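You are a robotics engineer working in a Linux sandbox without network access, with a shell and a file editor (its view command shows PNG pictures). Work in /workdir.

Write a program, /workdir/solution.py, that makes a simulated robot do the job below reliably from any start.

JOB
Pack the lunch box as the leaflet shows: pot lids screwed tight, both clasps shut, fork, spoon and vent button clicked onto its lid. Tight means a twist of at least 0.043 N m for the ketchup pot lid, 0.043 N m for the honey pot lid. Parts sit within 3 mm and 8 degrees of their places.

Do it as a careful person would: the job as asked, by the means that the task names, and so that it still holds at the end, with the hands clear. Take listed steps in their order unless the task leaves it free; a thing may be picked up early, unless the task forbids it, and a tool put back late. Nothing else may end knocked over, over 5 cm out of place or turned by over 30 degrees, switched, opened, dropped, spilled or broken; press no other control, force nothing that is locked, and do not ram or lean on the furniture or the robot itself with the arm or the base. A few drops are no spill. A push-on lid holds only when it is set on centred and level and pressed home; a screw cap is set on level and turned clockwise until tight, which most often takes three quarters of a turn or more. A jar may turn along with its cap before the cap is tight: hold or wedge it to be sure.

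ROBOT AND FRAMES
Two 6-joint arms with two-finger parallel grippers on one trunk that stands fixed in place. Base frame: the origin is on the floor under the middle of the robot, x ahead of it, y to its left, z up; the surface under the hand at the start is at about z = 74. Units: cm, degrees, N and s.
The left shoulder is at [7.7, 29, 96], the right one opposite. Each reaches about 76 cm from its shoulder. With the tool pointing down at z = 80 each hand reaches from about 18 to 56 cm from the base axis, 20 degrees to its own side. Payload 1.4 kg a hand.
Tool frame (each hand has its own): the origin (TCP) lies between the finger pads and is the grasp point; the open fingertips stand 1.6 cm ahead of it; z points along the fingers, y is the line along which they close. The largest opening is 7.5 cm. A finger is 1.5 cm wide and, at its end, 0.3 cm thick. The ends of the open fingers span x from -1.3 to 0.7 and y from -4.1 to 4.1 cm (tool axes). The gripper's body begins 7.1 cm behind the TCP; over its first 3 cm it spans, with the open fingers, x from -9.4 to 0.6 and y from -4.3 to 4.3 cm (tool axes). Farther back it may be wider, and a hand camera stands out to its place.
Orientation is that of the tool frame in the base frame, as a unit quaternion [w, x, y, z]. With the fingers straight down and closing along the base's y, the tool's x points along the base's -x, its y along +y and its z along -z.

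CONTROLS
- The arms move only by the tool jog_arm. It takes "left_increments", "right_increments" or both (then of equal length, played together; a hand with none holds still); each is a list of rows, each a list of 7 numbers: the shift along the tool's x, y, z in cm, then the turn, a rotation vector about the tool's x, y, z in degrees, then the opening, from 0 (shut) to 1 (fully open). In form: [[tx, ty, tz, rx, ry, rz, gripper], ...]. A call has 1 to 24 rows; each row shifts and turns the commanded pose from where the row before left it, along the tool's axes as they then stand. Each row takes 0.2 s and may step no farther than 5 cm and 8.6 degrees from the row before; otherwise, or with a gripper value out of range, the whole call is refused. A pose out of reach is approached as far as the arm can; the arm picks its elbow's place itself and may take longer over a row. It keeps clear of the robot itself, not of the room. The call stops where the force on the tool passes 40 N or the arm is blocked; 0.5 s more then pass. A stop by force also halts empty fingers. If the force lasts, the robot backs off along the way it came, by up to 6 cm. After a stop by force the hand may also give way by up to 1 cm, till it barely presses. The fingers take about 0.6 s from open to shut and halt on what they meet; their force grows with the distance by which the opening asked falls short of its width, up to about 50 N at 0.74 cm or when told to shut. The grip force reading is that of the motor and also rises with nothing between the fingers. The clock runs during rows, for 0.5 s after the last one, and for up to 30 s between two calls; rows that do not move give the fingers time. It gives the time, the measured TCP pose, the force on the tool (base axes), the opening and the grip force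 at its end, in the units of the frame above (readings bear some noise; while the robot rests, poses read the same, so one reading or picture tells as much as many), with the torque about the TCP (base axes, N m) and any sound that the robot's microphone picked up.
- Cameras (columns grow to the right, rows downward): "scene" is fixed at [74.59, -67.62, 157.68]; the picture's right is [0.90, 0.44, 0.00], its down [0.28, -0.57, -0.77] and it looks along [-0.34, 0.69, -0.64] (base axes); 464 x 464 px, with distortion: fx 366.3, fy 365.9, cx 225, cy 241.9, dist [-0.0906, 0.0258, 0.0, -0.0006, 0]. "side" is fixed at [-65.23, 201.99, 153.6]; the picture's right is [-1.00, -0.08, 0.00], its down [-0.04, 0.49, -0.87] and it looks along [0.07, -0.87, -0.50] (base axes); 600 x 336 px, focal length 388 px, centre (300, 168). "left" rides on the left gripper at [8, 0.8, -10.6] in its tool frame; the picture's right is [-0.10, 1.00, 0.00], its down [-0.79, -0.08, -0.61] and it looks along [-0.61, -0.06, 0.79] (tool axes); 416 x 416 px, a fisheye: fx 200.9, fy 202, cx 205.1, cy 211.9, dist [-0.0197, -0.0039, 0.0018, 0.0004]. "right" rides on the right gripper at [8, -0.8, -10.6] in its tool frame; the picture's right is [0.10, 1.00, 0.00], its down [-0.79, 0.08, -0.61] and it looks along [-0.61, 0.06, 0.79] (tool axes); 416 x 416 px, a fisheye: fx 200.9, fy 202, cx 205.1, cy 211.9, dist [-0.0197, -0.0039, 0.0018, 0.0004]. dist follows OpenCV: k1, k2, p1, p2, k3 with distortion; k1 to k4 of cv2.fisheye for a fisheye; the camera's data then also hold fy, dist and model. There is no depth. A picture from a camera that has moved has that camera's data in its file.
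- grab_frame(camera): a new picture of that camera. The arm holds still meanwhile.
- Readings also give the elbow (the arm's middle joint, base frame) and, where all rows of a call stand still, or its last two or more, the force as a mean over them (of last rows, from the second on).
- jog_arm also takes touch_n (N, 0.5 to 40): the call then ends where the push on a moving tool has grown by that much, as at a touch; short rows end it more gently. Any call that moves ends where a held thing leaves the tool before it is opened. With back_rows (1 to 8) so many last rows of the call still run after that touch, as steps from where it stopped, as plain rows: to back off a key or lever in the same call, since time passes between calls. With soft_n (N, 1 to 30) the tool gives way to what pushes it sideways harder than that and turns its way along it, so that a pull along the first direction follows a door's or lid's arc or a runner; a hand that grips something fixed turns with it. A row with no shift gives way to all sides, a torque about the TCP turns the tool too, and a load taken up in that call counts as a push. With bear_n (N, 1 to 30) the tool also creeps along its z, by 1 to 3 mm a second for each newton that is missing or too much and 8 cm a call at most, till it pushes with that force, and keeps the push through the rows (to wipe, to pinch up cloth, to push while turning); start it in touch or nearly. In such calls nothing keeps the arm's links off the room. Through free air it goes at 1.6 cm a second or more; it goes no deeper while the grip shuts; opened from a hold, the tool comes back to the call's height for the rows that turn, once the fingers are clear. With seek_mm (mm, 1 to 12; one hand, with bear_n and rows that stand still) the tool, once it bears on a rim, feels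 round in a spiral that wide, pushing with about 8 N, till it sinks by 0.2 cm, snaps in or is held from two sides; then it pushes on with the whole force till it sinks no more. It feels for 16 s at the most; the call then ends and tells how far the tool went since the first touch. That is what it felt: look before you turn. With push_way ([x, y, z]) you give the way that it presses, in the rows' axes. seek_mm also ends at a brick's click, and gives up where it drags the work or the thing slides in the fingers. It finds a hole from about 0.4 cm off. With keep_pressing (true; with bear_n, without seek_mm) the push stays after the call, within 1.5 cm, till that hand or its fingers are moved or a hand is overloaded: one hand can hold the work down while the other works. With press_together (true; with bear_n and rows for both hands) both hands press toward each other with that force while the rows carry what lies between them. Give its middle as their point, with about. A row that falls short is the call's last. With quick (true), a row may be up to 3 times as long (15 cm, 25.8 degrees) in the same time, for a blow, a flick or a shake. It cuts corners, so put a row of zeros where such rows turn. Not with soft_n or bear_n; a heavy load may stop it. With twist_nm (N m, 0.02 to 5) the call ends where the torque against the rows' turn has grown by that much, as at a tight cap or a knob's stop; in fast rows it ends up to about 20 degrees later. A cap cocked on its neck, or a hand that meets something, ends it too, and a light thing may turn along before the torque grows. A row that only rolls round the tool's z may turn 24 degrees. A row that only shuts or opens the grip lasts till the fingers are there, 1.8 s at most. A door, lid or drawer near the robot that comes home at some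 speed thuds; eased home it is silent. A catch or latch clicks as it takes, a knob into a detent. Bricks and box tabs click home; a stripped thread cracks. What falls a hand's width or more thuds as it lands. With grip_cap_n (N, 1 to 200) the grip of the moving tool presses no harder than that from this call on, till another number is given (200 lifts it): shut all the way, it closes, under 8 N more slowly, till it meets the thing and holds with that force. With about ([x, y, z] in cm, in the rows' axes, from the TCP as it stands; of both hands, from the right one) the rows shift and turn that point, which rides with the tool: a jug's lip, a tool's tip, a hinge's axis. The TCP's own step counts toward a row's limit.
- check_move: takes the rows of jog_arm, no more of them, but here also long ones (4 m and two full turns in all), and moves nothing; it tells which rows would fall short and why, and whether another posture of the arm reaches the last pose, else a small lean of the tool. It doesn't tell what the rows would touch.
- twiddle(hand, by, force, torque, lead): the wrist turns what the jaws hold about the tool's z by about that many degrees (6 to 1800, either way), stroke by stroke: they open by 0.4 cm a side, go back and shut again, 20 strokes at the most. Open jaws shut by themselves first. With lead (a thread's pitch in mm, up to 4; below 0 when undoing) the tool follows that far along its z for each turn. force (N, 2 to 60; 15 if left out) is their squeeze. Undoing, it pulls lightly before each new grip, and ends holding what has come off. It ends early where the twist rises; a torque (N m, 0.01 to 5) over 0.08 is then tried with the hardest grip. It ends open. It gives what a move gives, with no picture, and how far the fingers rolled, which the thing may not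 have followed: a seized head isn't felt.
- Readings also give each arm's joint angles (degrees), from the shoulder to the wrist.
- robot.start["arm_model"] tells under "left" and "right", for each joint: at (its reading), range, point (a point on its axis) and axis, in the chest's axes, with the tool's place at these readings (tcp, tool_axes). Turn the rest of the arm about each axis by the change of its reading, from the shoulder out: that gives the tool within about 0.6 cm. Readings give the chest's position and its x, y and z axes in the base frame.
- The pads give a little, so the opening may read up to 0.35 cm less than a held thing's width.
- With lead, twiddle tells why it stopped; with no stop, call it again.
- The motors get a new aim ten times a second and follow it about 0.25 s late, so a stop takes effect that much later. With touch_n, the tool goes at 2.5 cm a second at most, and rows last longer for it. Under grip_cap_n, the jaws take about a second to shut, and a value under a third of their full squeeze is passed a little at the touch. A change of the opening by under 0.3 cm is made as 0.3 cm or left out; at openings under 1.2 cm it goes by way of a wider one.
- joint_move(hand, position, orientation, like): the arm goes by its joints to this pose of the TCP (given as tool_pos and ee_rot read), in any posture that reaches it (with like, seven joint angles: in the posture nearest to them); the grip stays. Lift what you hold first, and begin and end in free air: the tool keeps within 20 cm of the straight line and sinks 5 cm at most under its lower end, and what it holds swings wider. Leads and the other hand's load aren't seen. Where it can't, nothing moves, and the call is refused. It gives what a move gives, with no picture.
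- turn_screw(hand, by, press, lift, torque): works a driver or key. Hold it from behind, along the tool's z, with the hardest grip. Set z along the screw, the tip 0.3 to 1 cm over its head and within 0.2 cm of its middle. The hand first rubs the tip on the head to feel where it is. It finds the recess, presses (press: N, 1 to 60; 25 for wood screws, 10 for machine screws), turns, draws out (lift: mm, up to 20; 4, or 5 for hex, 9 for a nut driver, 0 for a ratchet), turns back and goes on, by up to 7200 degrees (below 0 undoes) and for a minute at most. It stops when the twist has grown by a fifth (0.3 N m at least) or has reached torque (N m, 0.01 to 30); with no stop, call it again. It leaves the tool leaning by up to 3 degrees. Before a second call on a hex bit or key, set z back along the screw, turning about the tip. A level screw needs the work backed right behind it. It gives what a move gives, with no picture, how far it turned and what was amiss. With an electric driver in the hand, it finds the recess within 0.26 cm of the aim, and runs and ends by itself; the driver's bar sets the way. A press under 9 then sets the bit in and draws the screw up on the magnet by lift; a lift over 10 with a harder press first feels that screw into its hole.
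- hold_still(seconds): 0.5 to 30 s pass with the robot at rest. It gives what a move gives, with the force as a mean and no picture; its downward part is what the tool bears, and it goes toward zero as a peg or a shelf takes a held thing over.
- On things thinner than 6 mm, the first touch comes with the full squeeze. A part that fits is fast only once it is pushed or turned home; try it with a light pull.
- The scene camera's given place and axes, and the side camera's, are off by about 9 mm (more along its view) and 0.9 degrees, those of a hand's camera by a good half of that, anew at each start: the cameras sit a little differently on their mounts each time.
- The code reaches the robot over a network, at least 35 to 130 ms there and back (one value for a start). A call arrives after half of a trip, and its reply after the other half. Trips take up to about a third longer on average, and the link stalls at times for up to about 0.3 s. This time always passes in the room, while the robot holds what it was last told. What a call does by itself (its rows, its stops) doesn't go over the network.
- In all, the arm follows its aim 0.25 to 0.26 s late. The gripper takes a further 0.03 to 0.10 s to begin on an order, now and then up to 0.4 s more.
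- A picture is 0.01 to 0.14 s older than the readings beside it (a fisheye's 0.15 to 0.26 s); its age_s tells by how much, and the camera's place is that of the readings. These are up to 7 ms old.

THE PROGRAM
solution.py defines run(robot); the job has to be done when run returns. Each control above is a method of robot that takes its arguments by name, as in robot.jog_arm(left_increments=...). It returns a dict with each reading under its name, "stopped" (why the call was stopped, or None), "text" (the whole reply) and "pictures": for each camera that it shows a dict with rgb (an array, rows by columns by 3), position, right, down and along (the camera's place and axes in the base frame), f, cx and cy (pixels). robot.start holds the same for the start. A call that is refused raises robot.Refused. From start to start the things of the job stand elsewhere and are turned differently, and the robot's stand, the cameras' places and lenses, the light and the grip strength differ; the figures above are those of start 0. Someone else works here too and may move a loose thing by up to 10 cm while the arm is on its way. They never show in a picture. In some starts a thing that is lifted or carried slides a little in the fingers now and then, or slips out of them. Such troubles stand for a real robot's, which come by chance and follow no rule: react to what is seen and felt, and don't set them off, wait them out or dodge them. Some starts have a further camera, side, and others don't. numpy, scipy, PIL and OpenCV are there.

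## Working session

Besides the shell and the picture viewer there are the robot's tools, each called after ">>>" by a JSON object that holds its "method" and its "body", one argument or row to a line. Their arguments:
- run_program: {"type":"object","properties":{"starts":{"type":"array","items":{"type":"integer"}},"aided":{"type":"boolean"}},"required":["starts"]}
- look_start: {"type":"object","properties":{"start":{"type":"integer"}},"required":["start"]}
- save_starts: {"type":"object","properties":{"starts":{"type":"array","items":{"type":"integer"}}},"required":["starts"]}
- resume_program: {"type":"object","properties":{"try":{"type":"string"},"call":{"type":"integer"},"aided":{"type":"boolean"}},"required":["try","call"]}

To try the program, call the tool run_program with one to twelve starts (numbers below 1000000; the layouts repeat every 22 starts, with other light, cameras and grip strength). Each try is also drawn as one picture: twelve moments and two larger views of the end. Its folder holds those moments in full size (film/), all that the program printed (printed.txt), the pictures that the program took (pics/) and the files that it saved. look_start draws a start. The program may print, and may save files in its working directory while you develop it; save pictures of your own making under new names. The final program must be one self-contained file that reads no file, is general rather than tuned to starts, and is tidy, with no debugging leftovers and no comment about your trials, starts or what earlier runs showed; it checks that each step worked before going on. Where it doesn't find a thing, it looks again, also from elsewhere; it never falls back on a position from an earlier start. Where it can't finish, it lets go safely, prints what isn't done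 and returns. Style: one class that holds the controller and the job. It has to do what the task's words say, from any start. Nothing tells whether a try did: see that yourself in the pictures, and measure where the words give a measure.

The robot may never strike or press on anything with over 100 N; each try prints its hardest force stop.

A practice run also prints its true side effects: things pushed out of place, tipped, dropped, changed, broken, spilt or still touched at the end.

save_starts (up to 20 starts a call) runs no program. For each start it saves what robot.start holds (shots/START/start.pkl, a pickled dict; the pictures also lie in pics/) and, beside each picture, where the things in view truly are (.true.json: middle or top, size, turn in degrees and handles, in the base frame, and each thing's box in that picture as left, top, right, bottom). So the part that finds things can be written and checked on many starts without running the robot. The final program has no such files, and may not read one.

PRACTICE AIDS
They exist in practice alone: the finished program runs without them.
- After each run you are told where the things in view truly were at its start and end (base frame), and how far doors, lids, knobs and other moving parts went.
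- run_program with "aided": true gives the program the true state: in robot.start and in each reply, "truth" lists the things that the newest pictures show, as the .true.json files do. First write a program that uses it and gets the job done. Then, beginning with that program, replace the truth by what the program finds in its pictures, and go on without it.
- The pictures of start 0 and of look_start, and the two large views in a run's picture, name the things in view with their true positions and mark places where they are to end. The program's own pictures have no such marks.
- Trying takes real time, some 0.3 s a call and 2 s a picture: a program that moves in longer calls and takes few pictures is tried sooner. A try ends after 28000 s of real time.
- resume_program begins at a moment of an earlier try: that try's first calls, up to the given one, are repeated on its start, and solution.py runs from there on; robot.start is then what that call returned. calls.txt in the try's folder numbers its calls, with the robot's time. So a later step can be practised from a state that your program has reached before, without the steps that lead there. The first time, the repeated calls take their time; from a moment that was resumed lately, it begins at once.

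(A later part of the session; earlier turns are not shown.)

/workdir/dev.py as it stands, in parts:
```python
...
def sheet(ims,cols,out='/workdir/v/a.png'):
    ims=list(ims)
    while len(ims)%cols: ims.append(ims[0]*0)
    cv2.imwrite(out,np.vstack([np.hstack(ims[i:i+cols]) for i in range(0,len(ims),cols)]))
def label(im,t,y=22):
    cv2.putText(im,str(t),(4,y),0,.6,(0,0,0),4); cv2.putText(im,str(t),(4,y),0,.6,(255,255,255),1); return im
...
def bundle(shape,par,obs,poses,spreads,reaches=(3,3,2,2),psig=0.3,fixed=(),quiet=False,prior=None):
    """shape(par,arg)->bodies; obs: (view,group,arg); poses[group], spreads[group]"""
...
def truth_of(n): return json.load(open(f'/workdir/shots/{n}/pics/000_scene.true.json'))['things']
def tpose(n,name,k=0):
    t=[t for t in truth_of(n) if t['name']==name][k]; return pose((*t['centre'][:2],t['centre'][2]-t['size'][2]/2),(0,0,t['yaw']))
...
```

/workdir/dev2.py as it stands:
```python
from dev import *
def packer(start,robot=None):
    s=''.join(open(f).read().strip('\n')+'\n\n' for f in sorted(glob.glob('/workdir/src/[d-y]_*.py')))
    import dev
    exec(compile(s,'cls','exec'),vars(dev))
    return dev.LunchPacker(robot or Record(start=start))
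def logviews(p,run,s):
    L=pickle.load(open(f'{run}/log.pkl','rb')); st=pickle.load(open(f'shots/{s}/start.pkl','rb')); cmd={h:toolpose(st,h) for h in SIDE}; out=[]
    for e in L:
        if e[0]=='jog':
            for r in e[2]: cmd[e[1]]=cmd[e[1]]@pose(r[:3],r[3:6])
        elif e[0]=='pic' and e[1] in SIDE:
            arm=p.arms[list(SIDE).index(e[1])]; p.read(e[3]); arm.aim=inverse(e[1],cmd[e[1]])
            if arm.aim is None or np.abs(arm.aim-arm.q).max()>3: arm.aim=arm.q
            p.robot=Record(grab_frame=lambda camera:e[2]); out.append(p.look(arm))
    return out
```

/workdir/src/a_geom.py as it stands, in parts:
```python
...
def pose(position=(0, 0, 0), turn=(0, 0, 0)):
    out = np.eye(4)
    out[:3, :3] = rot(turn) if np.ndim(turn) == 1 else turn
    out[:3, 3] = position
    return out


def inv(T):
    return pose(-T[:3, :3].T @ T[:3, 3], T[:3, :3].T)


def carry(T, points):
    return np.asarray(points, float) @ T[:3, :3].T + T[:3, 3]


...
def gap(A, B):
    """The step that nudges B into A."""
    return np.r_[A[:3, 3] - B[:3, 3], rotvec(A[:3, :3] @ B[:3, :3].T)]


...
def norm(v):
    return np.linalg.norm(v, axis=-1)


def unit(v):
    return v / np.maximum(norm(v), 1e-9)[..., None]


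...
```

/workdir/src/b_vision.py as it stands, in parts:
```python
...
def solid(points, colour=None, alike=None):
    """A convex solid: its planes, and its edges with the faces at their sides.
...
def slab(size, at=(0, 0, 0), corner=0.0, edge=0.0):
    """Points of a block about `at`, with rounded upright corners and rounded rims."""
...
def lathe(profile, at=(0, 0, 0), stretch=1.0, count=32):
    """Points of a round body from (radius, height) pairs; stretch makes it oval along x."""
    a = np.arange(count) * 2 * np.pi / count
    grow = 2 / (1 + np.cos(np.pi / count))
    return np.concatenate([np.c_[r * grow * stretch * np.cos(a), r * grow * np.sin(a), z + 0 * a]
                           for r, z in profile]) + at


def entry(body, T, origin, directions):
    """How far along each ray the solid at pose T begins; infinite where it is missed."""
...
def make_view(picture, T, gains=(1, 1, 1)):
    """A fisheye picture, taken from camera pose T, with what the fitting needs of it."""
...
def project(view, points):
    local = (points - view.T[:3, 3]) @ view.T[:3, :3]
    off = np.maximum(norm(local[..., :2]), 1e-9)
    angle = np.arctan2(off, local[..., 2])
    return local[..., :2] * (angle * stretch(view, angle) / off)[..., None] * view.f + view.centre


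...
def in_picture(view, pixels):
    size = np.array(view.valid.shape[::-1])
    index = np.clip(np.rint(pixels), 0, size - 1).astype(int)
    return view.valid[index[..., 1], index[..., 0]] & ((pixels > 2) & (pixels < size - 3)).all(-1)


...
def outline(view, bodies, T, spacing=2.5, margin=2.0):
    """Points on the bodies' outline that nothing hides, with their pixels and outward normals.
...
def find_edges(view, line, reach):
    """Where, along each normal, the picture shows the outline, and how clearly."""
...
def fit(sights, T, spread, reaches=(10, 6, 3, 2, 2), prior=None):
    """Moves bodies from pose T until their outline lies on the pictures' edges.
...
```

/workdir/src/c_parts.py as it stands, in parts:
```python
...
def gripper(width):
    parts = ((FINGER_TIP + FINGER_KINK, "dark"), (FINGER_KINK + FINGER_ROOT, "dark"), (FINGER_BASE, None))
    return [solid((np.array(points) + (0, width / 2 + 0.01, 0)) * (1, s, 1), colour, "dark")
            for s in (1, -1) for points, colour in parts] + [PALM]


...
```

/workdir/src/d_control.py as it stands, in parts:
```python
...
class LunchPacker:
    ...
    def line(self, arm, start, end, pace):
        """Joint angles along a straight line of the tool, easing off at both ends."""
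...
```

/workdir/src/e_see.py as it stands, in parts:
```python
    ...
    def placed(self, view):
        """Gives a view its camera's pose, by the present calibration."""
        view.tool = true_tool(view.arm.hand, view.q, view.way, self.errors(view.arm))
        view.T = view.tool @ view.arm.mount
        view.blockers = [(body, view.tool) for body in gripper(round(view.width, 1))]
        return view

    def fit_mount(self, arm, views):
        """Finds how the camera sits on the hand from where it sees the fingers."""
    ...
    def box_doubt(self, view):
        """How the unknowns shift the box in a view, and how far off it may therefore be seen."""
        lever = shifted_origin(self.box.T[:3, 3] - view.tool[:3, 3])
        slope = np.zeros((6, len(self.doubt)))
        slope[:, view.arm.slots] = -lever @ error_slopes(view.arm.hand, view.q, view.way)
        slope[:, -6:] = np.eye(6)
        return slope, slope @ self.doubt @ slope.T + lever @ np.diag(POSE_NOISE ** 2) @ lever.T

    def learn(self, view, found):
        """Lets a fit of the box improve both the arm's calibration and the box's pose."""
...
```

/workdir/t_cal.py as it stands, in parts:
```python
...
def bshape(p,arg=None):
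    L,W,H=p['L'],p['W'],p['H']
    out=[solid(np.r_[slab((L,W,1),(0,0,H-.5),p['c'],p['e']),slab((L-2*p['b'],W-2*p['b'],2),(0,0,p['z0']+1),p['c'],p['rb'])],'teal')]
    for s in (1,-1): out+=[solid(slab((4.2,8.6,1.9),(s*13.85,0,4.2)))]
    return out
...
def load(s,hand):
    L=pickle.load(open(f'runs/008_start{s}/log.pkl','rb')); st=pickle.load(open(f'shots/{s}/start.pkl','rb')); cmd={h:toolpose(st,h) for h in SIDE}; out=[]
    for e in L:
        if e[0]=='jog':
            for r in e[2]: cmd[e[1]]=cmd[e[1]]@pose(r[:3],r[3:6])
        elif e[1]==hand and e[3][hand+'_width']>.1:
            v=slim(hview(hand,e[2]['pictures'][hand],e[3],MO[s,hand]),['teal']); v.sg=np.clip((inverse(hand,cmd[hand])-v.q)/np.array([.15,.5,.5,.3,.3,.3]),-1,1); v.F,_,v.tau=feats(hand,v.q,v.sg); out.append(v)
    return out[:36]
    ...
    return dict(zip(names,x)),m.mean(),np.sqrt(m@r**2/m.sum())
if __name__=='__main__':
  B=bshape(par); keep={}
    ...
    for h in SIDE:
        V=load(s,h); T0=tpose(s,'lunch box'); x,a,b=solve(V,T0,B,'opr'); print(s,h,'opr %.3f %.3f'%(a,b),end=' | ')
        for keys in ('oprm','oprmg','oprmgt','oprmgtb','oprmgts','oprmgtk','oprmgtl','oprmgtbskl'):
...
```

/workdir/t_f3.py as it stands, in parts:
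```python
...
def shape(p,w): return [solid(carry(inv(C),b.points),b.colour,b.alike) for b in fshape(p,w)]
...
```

```bash
cd /workdir && cat > t_geo.py <<'E'
from dev2 import *
from t_cal import bshape,par
B=bshape(par)
def calibrated(s,extra=None):
    p=packer(pickle.load(open(f'shots/{s}/start.pkl','rb'))); V=logviews(p,f'runs/008_start{s}',s); T0=tpose(s,'lunch box')
    for arm in p.arms: p.fit_mount(arm,[v for v in V if v.arm is arm][:12])
    P0=p.doubt.copy(); P0[-6:,-6:]=np.diag([.05,.05,.02,.05,.05,.3])**2; p.box=Record(T=T0.copy())
    order=[V[i+37*k] for i in range(36) for k in (0,1)]
    for n in (16,72):
        p.doubt=P0.copy()
        for v in order[:n]:
            p.placed(v); S=p.box_doubt(v)[1]; big=np.sqrt(S[0,0]+S[1,1])>.5
            f=fit([(v,B)],p.box.T,S,(24,20,16,12,8,6,4,3,2,2) if big else (5,3,2,2))
            if f.support>.5: p.learn(v,f)
    if extra: del V; order=logviews(p,extra,s)
    for v in order:
        p.placed(v); S=p.box_doubt(v)[1]; f=fit([(v,B)],p.box.T,S*4,(5,3,2,2)); v.box=f.T; v.sup=f.support; v.cnt=f.count
    return p,order
def planemap(v,T,o,a,b,na,nb,res,bodies=()):
    """picture of plane o+a*i+b*j (frame T); returns rgb, weight"""
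    i,j=np.meshgrid(np.arange(na*res)/res,np.arange(nb*res)/res); P=carry(T,np.array(o)+i[...,None]*np.array(a)+j[...,None]*np.array(b))
    px=project(v,P); im=cv2.remap(v.rgb,px.astype(np.float32),None,cv2.INTER_LANCZOS4); ok=in_picture(v,px)
    d=P.reshape(-1,3)[:]-v.T[:3,3]; dist=norm(d)
    for bd,Tb in list(v.blockers)+[(x,T) for x in bodies]:
        ok&=(entry(bd,Tb,v.T[:3,3],unit(d))>dist-.3).reshape(ok.shape)
    n=T[:3,:3]@np.cross(a,b); c=np.abs(unit(d)@n).reshape(ok.shape)
    return im,ok*(c/dist.reshape(ok.shape)*20)**4
def gridded(im,o,a,b,res,ia,ib):
    im=np.ascontiguousarray(np.clip(im,0,255).astype(np.uint8)[...,::-1])
    for k in range(-30,30):
        x=int(round((k-o[ia])/a[ia]*res)); y=int(round((k-o[ib])/b[ib]*res))
        if 0<=x<im.shape[1]: cv2.line(im,(x,0),(x,6),(255,255,255)); cv2.putText(im,str(k),(x-6,18),0,.4,(255,255,255))
        if 0<=y<im.shape[0]: cv2.line(im,(0,y),(6,y),(255,255,255)); cv2.putText(im,str(k),(8,y+4),0,.4,(255,255,255))
    return im
WALLS=[solid(slab(s,a)) for s,a in (((23.5,.25,5.6),(0,7.37,2.8)),((23.5,.25,5.6),(0,-7.37,2.8)),((.25,15,5.6),(11.62,0,2.8)),((.25,15,5.6),(-11.62,0,2.8)))]
if __name__=='__main__':
    acc={}
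    for s in (0,3,9):
        p,V=calibrated(s)
        for name,o,a,b,na,nb,side in (('floor',(-12,7.5,.85),X,-Y,24,15,0),('far',(-12,6.8,6),X,-Z,24,6,1),('near',(-12,-6.8,6),X,-Z,24,6,-1)):
            for v in V:
                e=carry(inv(v.box),v.T[:3,3])
                if v.sup<.7 or side*e[1]>0: continue
                im,w=planemap(v,v.box,o,a,b,na,nb,30,WALLS)
                A=acc.setdefault(name,[0,0,o,a,b]); A[0]=A[0]+im*w[...,None]; A[1]=A[1]+w
        del V
    ims=[]
    for k,(S,W,o,a,b) in acc.items():
        im=S/(W[...,None]+1e-9); im=255*(im/200).clip(0,1)**.7
        ims.append(gridded(cv2.resize(im,None,fx=2,fy=2,interpolation=cv2.INTER_CUBIC),o,a,b,60,0,1 if k=='floor' else 2))
    cv2.imwrite('v/a.png',np.vstack(ims))
E
time python3 t_geo.py
```

```text
real	1m48.985s
user	3m18.545s
sys	0m7.262s
```

View /workdir/v/a.png

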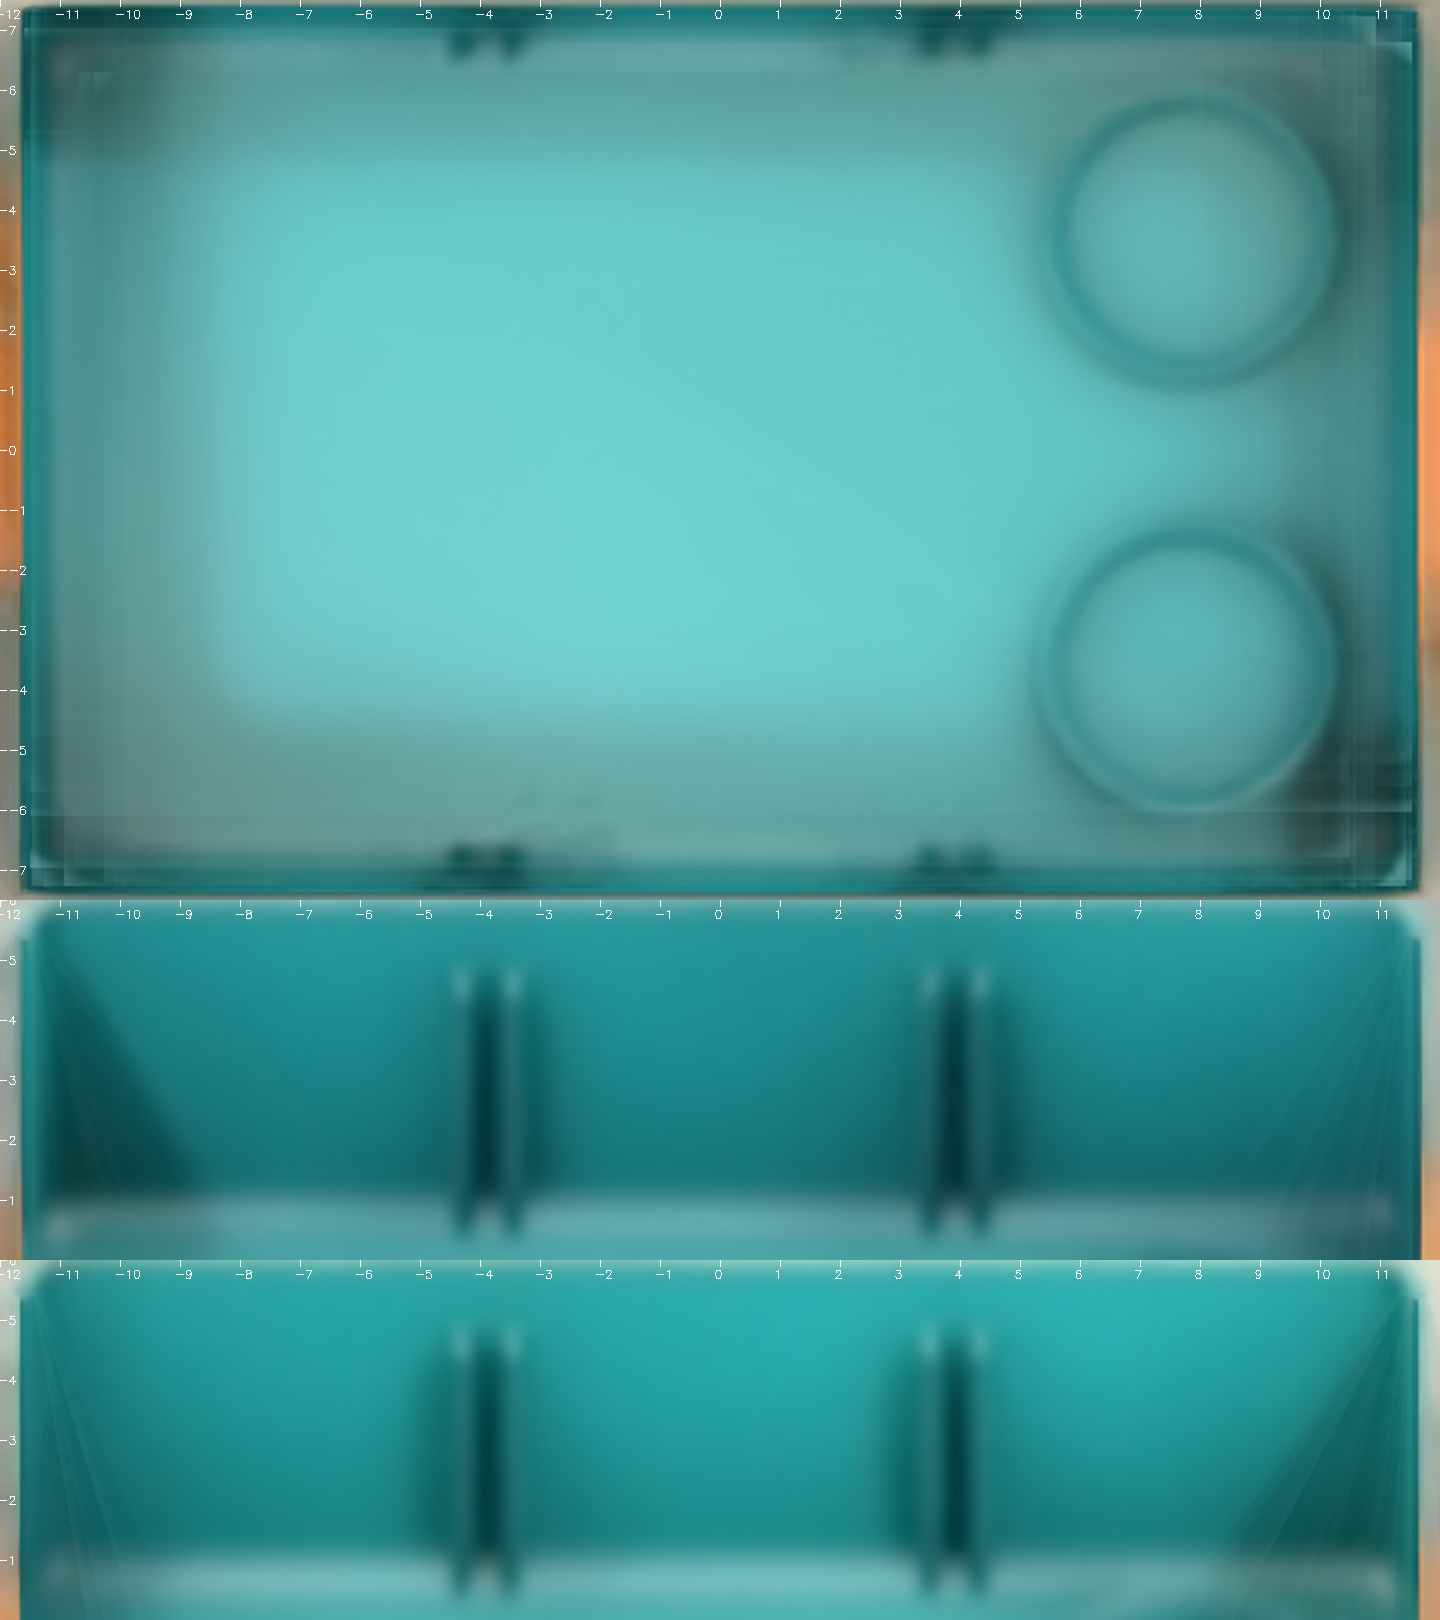

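```bash
cd /workdir
sed -i '1i import os\nos.environ["OMP_NUM_THREADS"]=os.environ["OPENBLAS_NUM_THREADS"]="1"' dev.py
cat > t_g2.py <<'E'
from t_geo import *
p,V=calibrated(0,'runs/007_start0')
out=[]
for i,v in enumerate(V):
    out.append(dict(pic=dict(rgb=np.clip(v.rgb,0,255).astype(np.uint8),f=v.f[0],fy=v.f[1],cx=v.centre[0],cy=v.centre[1],dist=v.dist),T=v.T,tool=v.tool,width=v.width,box=v.box,sup=v.sup,cnt=v.cnt,hand=v.arm.hand))
    print(i,v.arm.hand,'%.2f %d'%(v.sup,v.cnt),gap(v.box,p.box.T))
pickle.dump((out,p.box.T),open('v7.pkl','wb'))
E
python3 t_g2.py | head -50
cat >> dev2.py <<'E'
def unpack(d):
    v=make_view(d['pic'],d['T']); v.tool=d['tool']; v.width=d['width']; v.blockers=[(b,v.tool) for b in gripper(round(v.width,1))]; return v
def zoom(v,P,size,sc=8,items=(),pts=(),gam=.8,n=420):
    """a pinhole picture looking at P, upright, `size` cm wide"""
    e=v.T[:3,3]; f=unit(np.array(P,float)-e); r=unit(np.cross(f,Z)); d=np.cross(f,r); k=size/n
    i,j=np.meshgrid(np.arange(n)-n/2,np.arange(n)-n/2); G=np.array(P)+i[...,None]*k*r+j[...,None]*k*d
    im=cv2.remap(v.rgb,project(v,G).astype(np.float32),None,cv2.INTER_LANCZOS4); im=np.ascontiguousarray((255*(im/255).clip(0,1)**gam).astype(np.uint8)[...,::-1])
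    D=norm(np.array(P)-e)
    def px(Q): Q=np.array(Q,float)-e; return np.c_[Q@r,Q@d]/(Q@f)[:,None]*D/k+n/2
    for bodies,T in items:
        l=outline(v,bodies,T,spacing=1.5)
        if l is None: continue
        ee,w=find_edges(v,l,2)
        for p,a,b in zip(px(l.points),ee,w): cv2.circle(im,tuple(np.int32(p*16)),16,(255,255,255) if b>.5 and abs(a)<1 else (0,0,0),-1,cv2.LINE_AA,4)
    for Q in pts:
        for p in px(Q): cv2.circle(im,tuple(np.int32(p*16)),20,(0,255,255),-1,cv2.LINE_AA,4)
    return im
E
cat > t_g3.py <<'E'
from dev2 import *
D,BT=pickle.load(open('v7.pkl','rb')); V=[unpack(d) for d in D]
def best(P,n):
    s=[]
    for i,v in enumerate(V):
        px=project(v,np.array([P],float)); d=np.array(P)-v.T[:3,3]
        if in_picture(v,px)[0] and norm(px[0]-v.centre)<190 and all(entry(b,T,v.T[:3,3],unit(d)[None])[0]>norm(d) for b,T in v.blockers): s.append((norm(d),i))
    return [i for _,i in sorted(s)[:n]]
if __name__=='__main__':
    ims=[]
    for name,size in (('ketchup pot',7),('honey pot',7),('honey pot lid',7),('ketchup pot lid',7),('pink snack cup',8)):
        t=[t for t in truth_of(0) if t['name']==name][0]
        for i in best(t['centre'],4): ims.append(label(zoom(V[i],t['centre'],size,n=330),i))
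    sheet(ims,4)
E
python3 t_g3.py
```

```text
0 left 0.79 205 [-0.02 -0.15  0.07  0.02 -0.09 -0.  ]
1 left 0.22 50 [ 0.   -0.2  -0.05 -0.16 -0.02  0.13]
2 left 0.90 221 [-0.29  0.11 -0.13  0.45  0.6   0.12]
3 left 0.02 4 [ 0.01  0.13 -0.01  0.06 -0.02  0.06]
4 left 1.00 76 [-0.18  0.13 -0.04  0.12  0.07 -0.22]
5 left 0.99 118 [-0.14  0.   -0.02  0.07  0.01  0.01]
6 left 0.99 131 [-0.02 -0.02  0.08 -0.03 -0.03 -0.12]
7 left 1.00 61 [-0.14 -0.03 -0.01  0.05  0.02 -0.16]
8 left 1.00 108 [-0.21 -0.03  0.01 -0.06  0.14 -0.01]
9 left 0.89 64 [ 0.09 -0.03 -0.25  0.33  0.02  0.05]
10 left 0.85 44 [-0.01  0.04 -0.05  0.01  0.03  0.03]
11 left 0.81 59 [ 0.11  0.08 -0.04 -0.01 -0.07  0.08]
12 left 0.00 0 [0. 0. 0. 0. 0. 0.]
13 left 0.00 0 [0. 0. 0. 0. 0. 0.]
14 left 0.42 7 [-0.07  0.05 -0.12  0.13  0.04 -0.04]
15 left 0.79 50 [ 0.01 -0.   -0.   -0.06  0.17  0.1 ]
16 left 0.74 71 [-0.05  0.06 -0.12  0.14  0.03  0.03]
17 left 0.93 98 [-0.09  0.1  -0.23  0.17  0.2   0.07]
18 left 0.71 29 [ 0.01  0.    0.02 -0.01 -0.03 -0.05]
19 left 0.90 134 [-0.25 -0.09 -0.06 -0.02  0.38 -0.14]
20 left 0.95 137 [-0.08  0.1  -0.12  0.17  0.08  0.08]
21 left 0.84 75 [-0.08  0.05 -0.06 -0.1   0.17 -0.08]
22 left 1.00 63 [-0.11  0.05 -0.24 -0.06  0.34  0.02]
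23 left 0.94 70 [-0.08 -0.07 -0.06 -0.19  0.29 -0.  ]
24 left 0.88 7 [-0.16 -0.05 -0.22  0.19  0.13 -0.11]
25 left 0.44 18 [ 0.03  0.06 -0.13  0.17  0.02  0.04]
26 left 0.72 37 [ 0.04  0.01  0.07 -0.09 -0.09  0.01]
27 left 0.41 5 [-0.1  -0.03 -0.02 -0.    0.04 -0.07]
28 right 0.68 99 [-0.09  0.01  0.04 -0.13 -0.09  0.2 ]
29 right 0.93 92 [-0.05  0.01  0.03  0.06 -0.04  0.09]
30 right 0.64 120 [-0.15  0.02  0.02 -0.15 -0.06  0.05]
31 right 0.95 123 [ 0.   -0.07  0.05  0.02 -0.13 -0.13]
32 right 0.87 106 [-0.14  0.04 -0.02  0.02  0.21  0.11]
33 right 0.88 132 [-0.09 -0.03  0.05  0.15  0.03  0.04]
34 right 0.54 73 [-0.07 -0.11  0.04 -0.06 -0.05 -0.13]
35 right 0.82 48 [-0.07  0.08  0.05  0.14 -0.01  0.13]
36 right 0.84 72 [-0.06  0.03  0.05  0.1  -0.06  0.1 ]
37 right 0.84 58 [ 0.   -0.06 -0.04  0.01  0.05 -0.08]
38 right 0.98 62 [-0.09  0.11  0.05  0.14  0.2   0.12]
39 right 0.49 49 [-0.11  0.04  0.08  0.14 -0.03  0.15]
40 right 0.44 21 [-0.1   0.04  0.06  0.09  0.09  0.07]
41 left 0.92 103 [-0.32 -0.54  0.11 -0.32  0.13 -0.78]
42 left 0.92 102 [-0.21 -0.11 -0.13 -0.04  0.37 -0.11]
43 left 0.92 102 [-0.23 -0.14 -0.07 -0.21  0.43 -0.18]
44 left 0.91 101 [-0.24 -0.14 -0.09 -0.18  0.47 -0.15]
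45 right 0.85 108 [ 0.23 -0.04 -0.1   0.14 -0.07 -0.42]
46 left 0.91 101 [-0.23 -0.15 -0.12 -0.08  0.34 -0.15]
```

View /workdir/v/a.png

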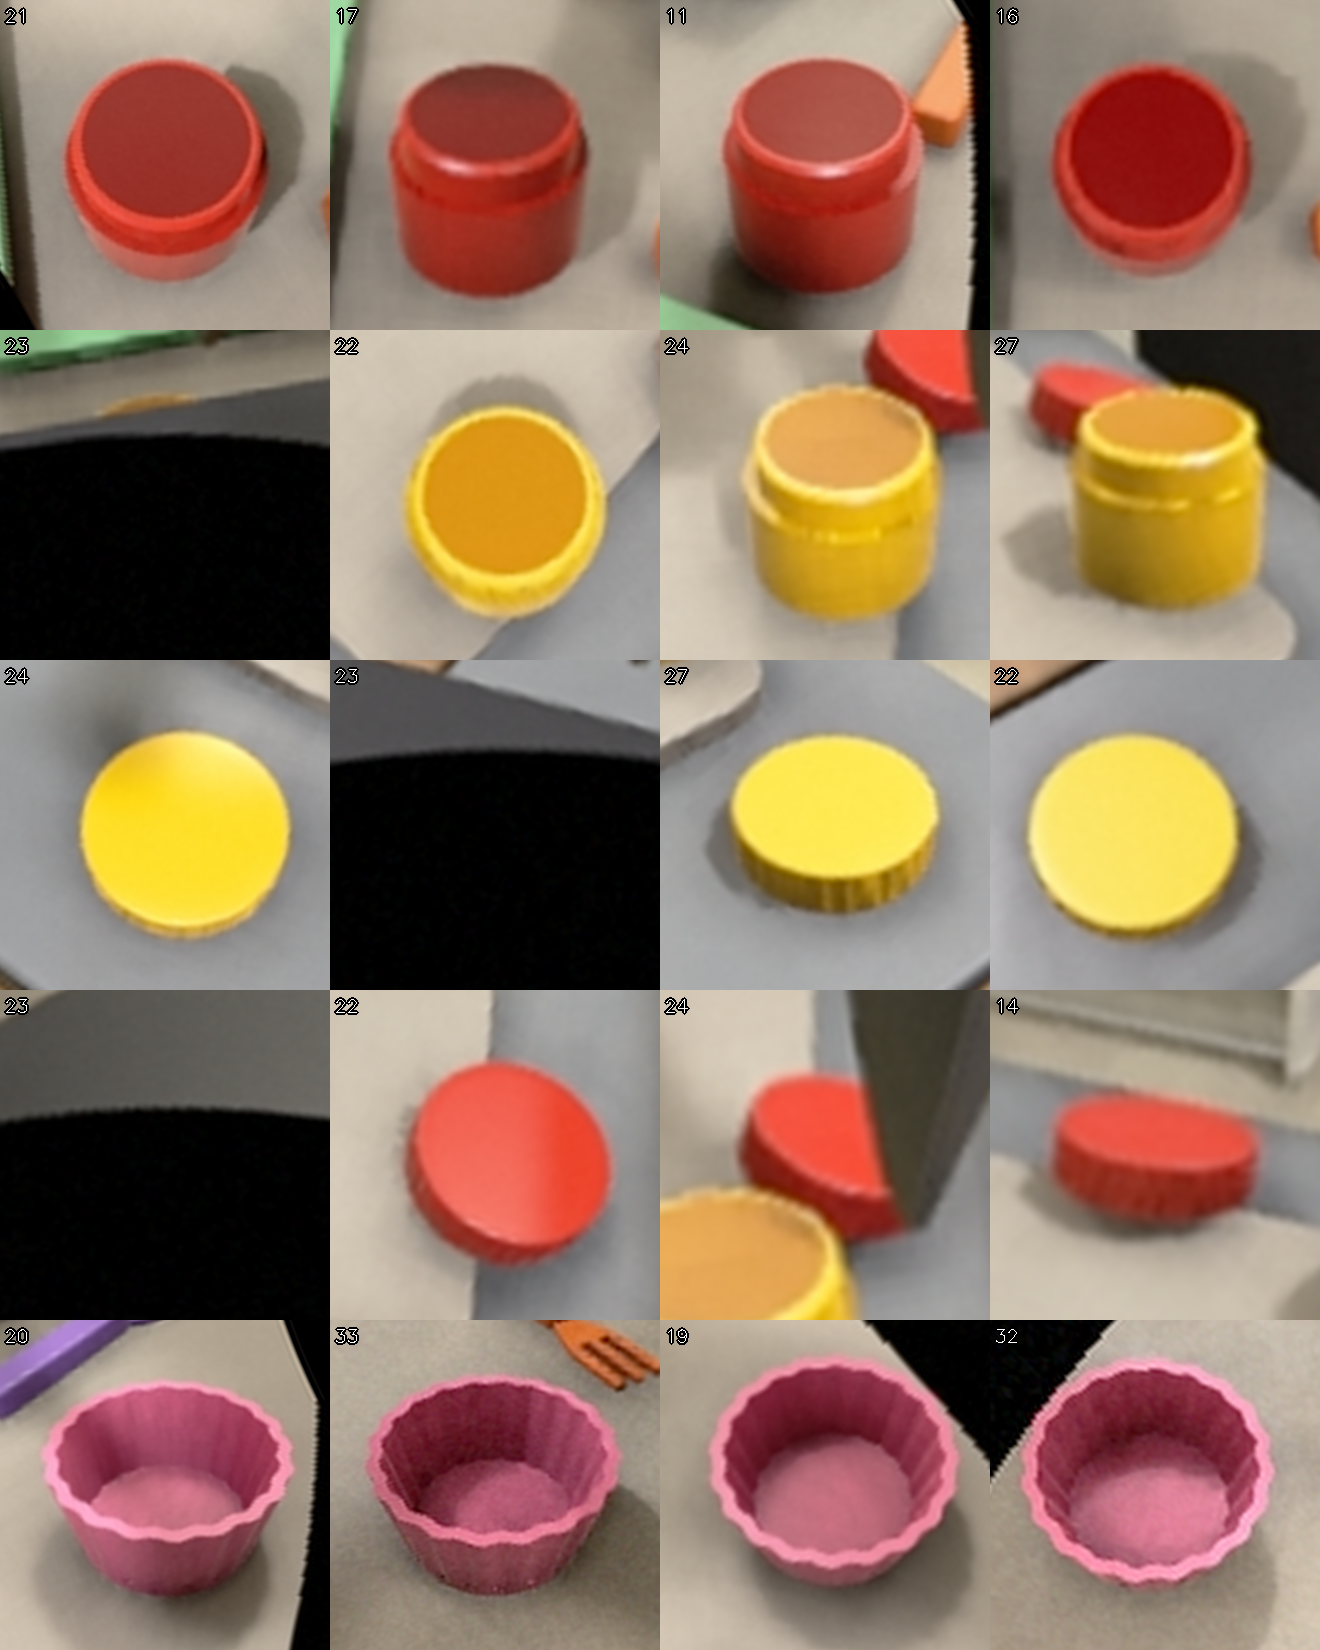

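```bash
cd /workdir && cat > t_g4.py <<'E'
from t_g3 import *
def C(name,k=0): return [t for t in truth_of(0) if t['name']==name][k]['centre']
ims=[]
for P,size,idx in ((C('lunch fork'),13,(19,20,21,17)),((37.6,-3.5,75.3),13,(32,33,34,0)),((40.2,45.2,74.6),4.5,(25,26,27,11)),((51,-17.5,76.5),20,(28,29,31,39)),(C('ice pack'),16,(38,39,40,29))):
    for i in idx: ims.append(label(zoom(V[i],P,size,n=360),i))
sheet(ims,4)
E
python3 t_g4.py
```

```text
(no output)
```

View /workdir/v/a.png

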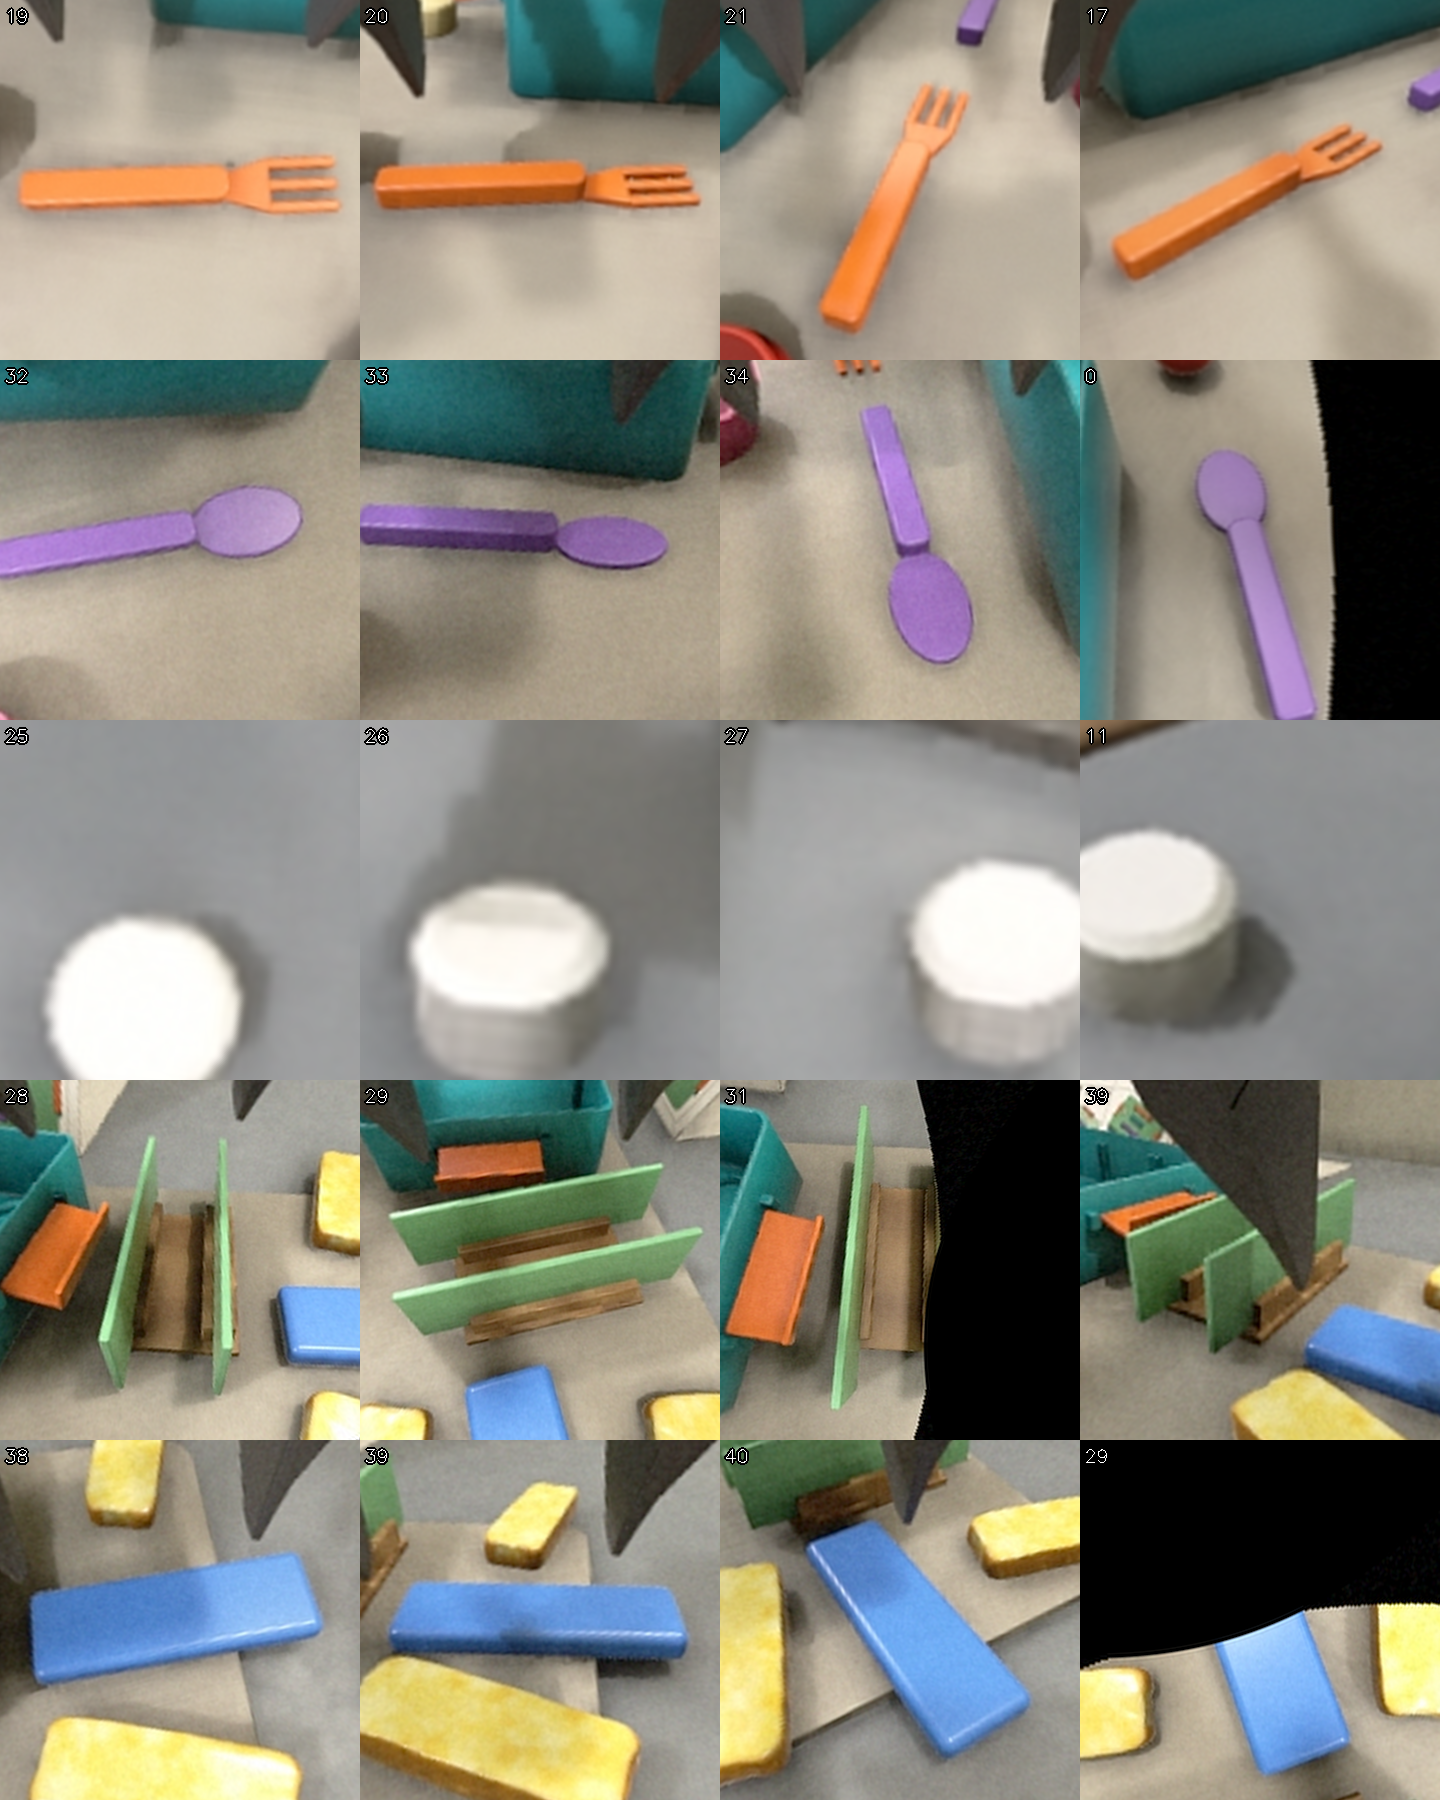

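```bash
cd /workdir && cat > t_g5.py <<'E'
from t_g3 import *
def rounded(r,h,e,z0=0,e0=None):
    e0=e if e0 is None else e0; a=np.radians([0,30,60,90])
    return [(r-e0*(1-np.cos(x)),z0+e0*(1-np.sin(x))) for x in a]+[(r-e*(1-np.cos(x)),h-e*(1-np.sin(x))) for x in a]
def pot(c): return lambda p,_=None:[solid(lathe(rounded(p['r'],p['h1'],p['e1'],0,p['e0'])),c),solid(lathe(rounded(p['rn'],p['h'],p['e2'],2,.01)),c)]
def disc(c): return lambda p,_=None:[solid(lathe(rounded(p['r'],p['h'],p['e'],0,p['e0'])),c)]
def cup(c): return lambda p,_=None:[solid(lathe([(p['r0'],0),(p['r'],p['h']-.03),(p['r']-.02,p['h'])]),c)]
def block(c): return lambda p,_=None:[solid(slab((p['L'],p['W'],p['H']),(0,0,p['H']/2),p['c'],p['e']),c)]
def handle(p,c): return solid(slab((p['x1']-p['x0'],p['W'],p['H']),((p['x0']+p['x1'])/2,0,p['H']/2),p['e'],p['e']),c)
def fork(p,_=None):
    t=p['t']; out=[handle(p,'orange'),solid([(x,s*y,z) for x,y in ((p['x1']-.2,p['w0']),(p['x2'],p['w']),(p['x3'],p['w'])) for s in (1,-1) for z in (p['z'],p['z']+t)],'orange')]
    return out+[solid(slab((p['x4']-p['x2'],p['tw'],t),((p['x4']+p['x2'])/2,k*(p['w']-p['tw']/2),p['z']+t/2)),'orange') for k in (-1,0,1)]
def spoon(p,_=None): return [handle(p,'purple'),solid(lathe([(p['b'],p['z']),(p['b'],p['z']+p['t'])],(p['xc'],0,0),p['a']/p['b']),'purple')]
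def tomato(p,_=None): return [solid(lathe([(p['r']*np.sin(a),p['h']/2*(1-np.cos(a))) for a in np.radians(np.arange(7.5,180,15))],count=24),'red')]
def measure(name,shape,par,T,idx,fixed=(),size=8,free=(.4,.4,.1,.3,.3,3),show=None):
    f=fit([(V[i],shape(par)) for i in idx],T,free,(16,12,8,6,4,3)); print(name,gap(f.T,T),end=' '); T=f.T
    poses={i:fit([(V[i],shape(par))],T,(.15,.15,.1,.3,.3,.5),(6,4,3)).T for i in idx}
    par,poses=bundle(shape,par,[(V[i],i,None) for i in idx],poses,{i:(.15,.15,.1,.3,.3,.5) for i in idx},(3,3,2,2),fixed=fixed,quiet=True,prior={i:T for i in idx})
    return [label(zoom(V[i],carry(poses[i],(0,0,1)),size,items=[(shape(par),poses[i])],n=300),i) for i in (show or idx[:2])]
if __name__=='__main__':
  ims=[]
  ims+=measure('kpot',pot('red'),dict(r=2.05,h1=2.6,e1=.1,e0=.15,rn=1.9,h=3.4,e2=.1),tpose(0,'ketchup pot'),[17,21,11,16,18,19,20,5,4,10])
  ims+=measure('hpot',pot('amber'),dict(r=2.05,h1=2.6,e1=.1,e0=.15,rn=1.9,h=3.4,e2=.1),tpose(0,'honey pot'),[27,24,22,12,13,15,14])
  ims+=measure('hlid',disc('yellow'),dict(r=2.15,h=1.2,e=.05,e0=.05),tpose(0,'honey pot lid'),[27,24,22,12,13])
  ims+=measure('pink',cup('pink'),dict(r=2.75,h=2.6,r0=2.),tpose(0,'pink snack cup'),[20,33,19,32,4,5,35,36,37])
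  ims+=measure('cheese',disc('cream'),dict(r=1.7,h=2.,e=.4,e0=.4),tpose(0,'round cheese'),[5,4,6,7,8,10,11,3],size=6)
  ims+=measure('tomato',tomato,dict(r=1.5,h=2.8),tpose(0,'cherry tomato'),best((38.7,-13.9,76.2),7),size=6)
  ims+=measure('button',disc('white'),dict(r=1.1,h=1.3,e=.2,e0=.05),pose((39.4,45.9,74)),[26,27,25,11,10,9,14],size=4,free=(1,1,.1,.1,.1,1))
  ims+=measure('ice',block('blue'),dict(L=4.2,W=12.5,H=1.4,c=.5,e=.3),tpose(0,'ice pack'),[39,40,38,28,29],size=16)
  ims+=measure('bread',block('yellow'),dict(L=3.5,W=9.7,H=1.6,c=.6,e=.3),pose((41.5,-28.1,74.8),(0,0,163)),[39,40,38,37,36],size=14)
  ims+=measure('fork',fork,dict(x0=-5.7,x1=1.7,W=1.2,H=1.1,e=.2,t=.25,z=0,w0=.5,w=1.05,x2=3.1,x3=3.5,x4=5.7,tw=.38),tpose(0,'lunch fork'),[20,21,19,17,4,5,8,34],size=13,fixed=('x0',))
  ims+=measure('spoon',spoon,dict(x0=-5.7,x1=1.7,W=1.2,H=1.1,e=.2,t=.25,z=0,a=2,b=1.35,xc=3.7),pose((37.3,-1.9,74.8),(0,0,-104)),[33,34,32,0,1,2,19,20,35],size=13,free=(1,1,.1,.1,.1,10),fixed=('x0',))
  sheet(ims,5)
E
time python3 t_g5.py
```

```text
kpot [-0.09  0.08 -0.16 -0.07 -0.2  -0.78] r=2.018(5), h1=2.764(14), e1=-0.031(11), e0=0.109(14), rn=2.024(6), h=3.423(11), e2=0.620(13)
hpot [-0.34  0.07 -0.13 -0.17 -0.06  1.22] r=1.995(7), h1=2.715(17), e1=-0.032(10), e0=0.155(15), rn=1.995(9), h=3.473(13), e2=0.608(14)
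hlid [-0.39 -0.12 -0.16  0.09 -0.07  0.36] r=2.127(15), h=1.256(82), e=0.067(127), e0=0.154(94)
pink [-0.14 -0.04 -0.05  0.27 -0.2  -1.55] r=2.820(8), h=2.578(22), r0=2.187(16)
cheese [-0.19  0.07  0.08 -0.08 -0.01 -0.58] r=1.671(12), h=2.054(74), e=0.389(117), e0=0.497(95)
tomato [ 0.01  0.01 -0.    0.    0.02 -0.23] r=1.453(9), h=2.773(34)
button [-0.66 -0.32 -0.08 -0.   -0.    0.04] r=1.078(12), h=1.337(105), e=0.179(143), e0=0.128(120)
ice [ 0.24  0.16 -0.12 -0.01  0.49  0.75] L=4.147(27), W=12.557(44), H=1.474(40), c=0.537(289), e=0.522(41)
bread [ 0.17  0.08 -0.05 -0.12  0.07  0.21] L=3.467(22), W=9.533(42), H=1.834(53), c=0.729(41), e=0.358(50)
fork [-0.22  0.    0.12 -0.61  0.22 -0.04] x1=1.578(40), W=1.255(20), H=1.193(32), e=0.297(35), t=0.238(27), z=0.111(26), w0=0.469(28), w=1.030(10), x2=3.085(61), x3=3.396(102), x4=5.508(31), tw=0.394(15)
spoon [ 0.68 -0.46 -0.01 -0.11  0.01 16.15] x1=1.620(40), W=1.148(13), H=1.315(33), e=0.316(30), t=0.283(30), z=0.138(29), a=2.035(16), b=1.304(10), xc=3.594(28)
real	0m6.531s
user	0m6.042s
sys	0m0.552s
```

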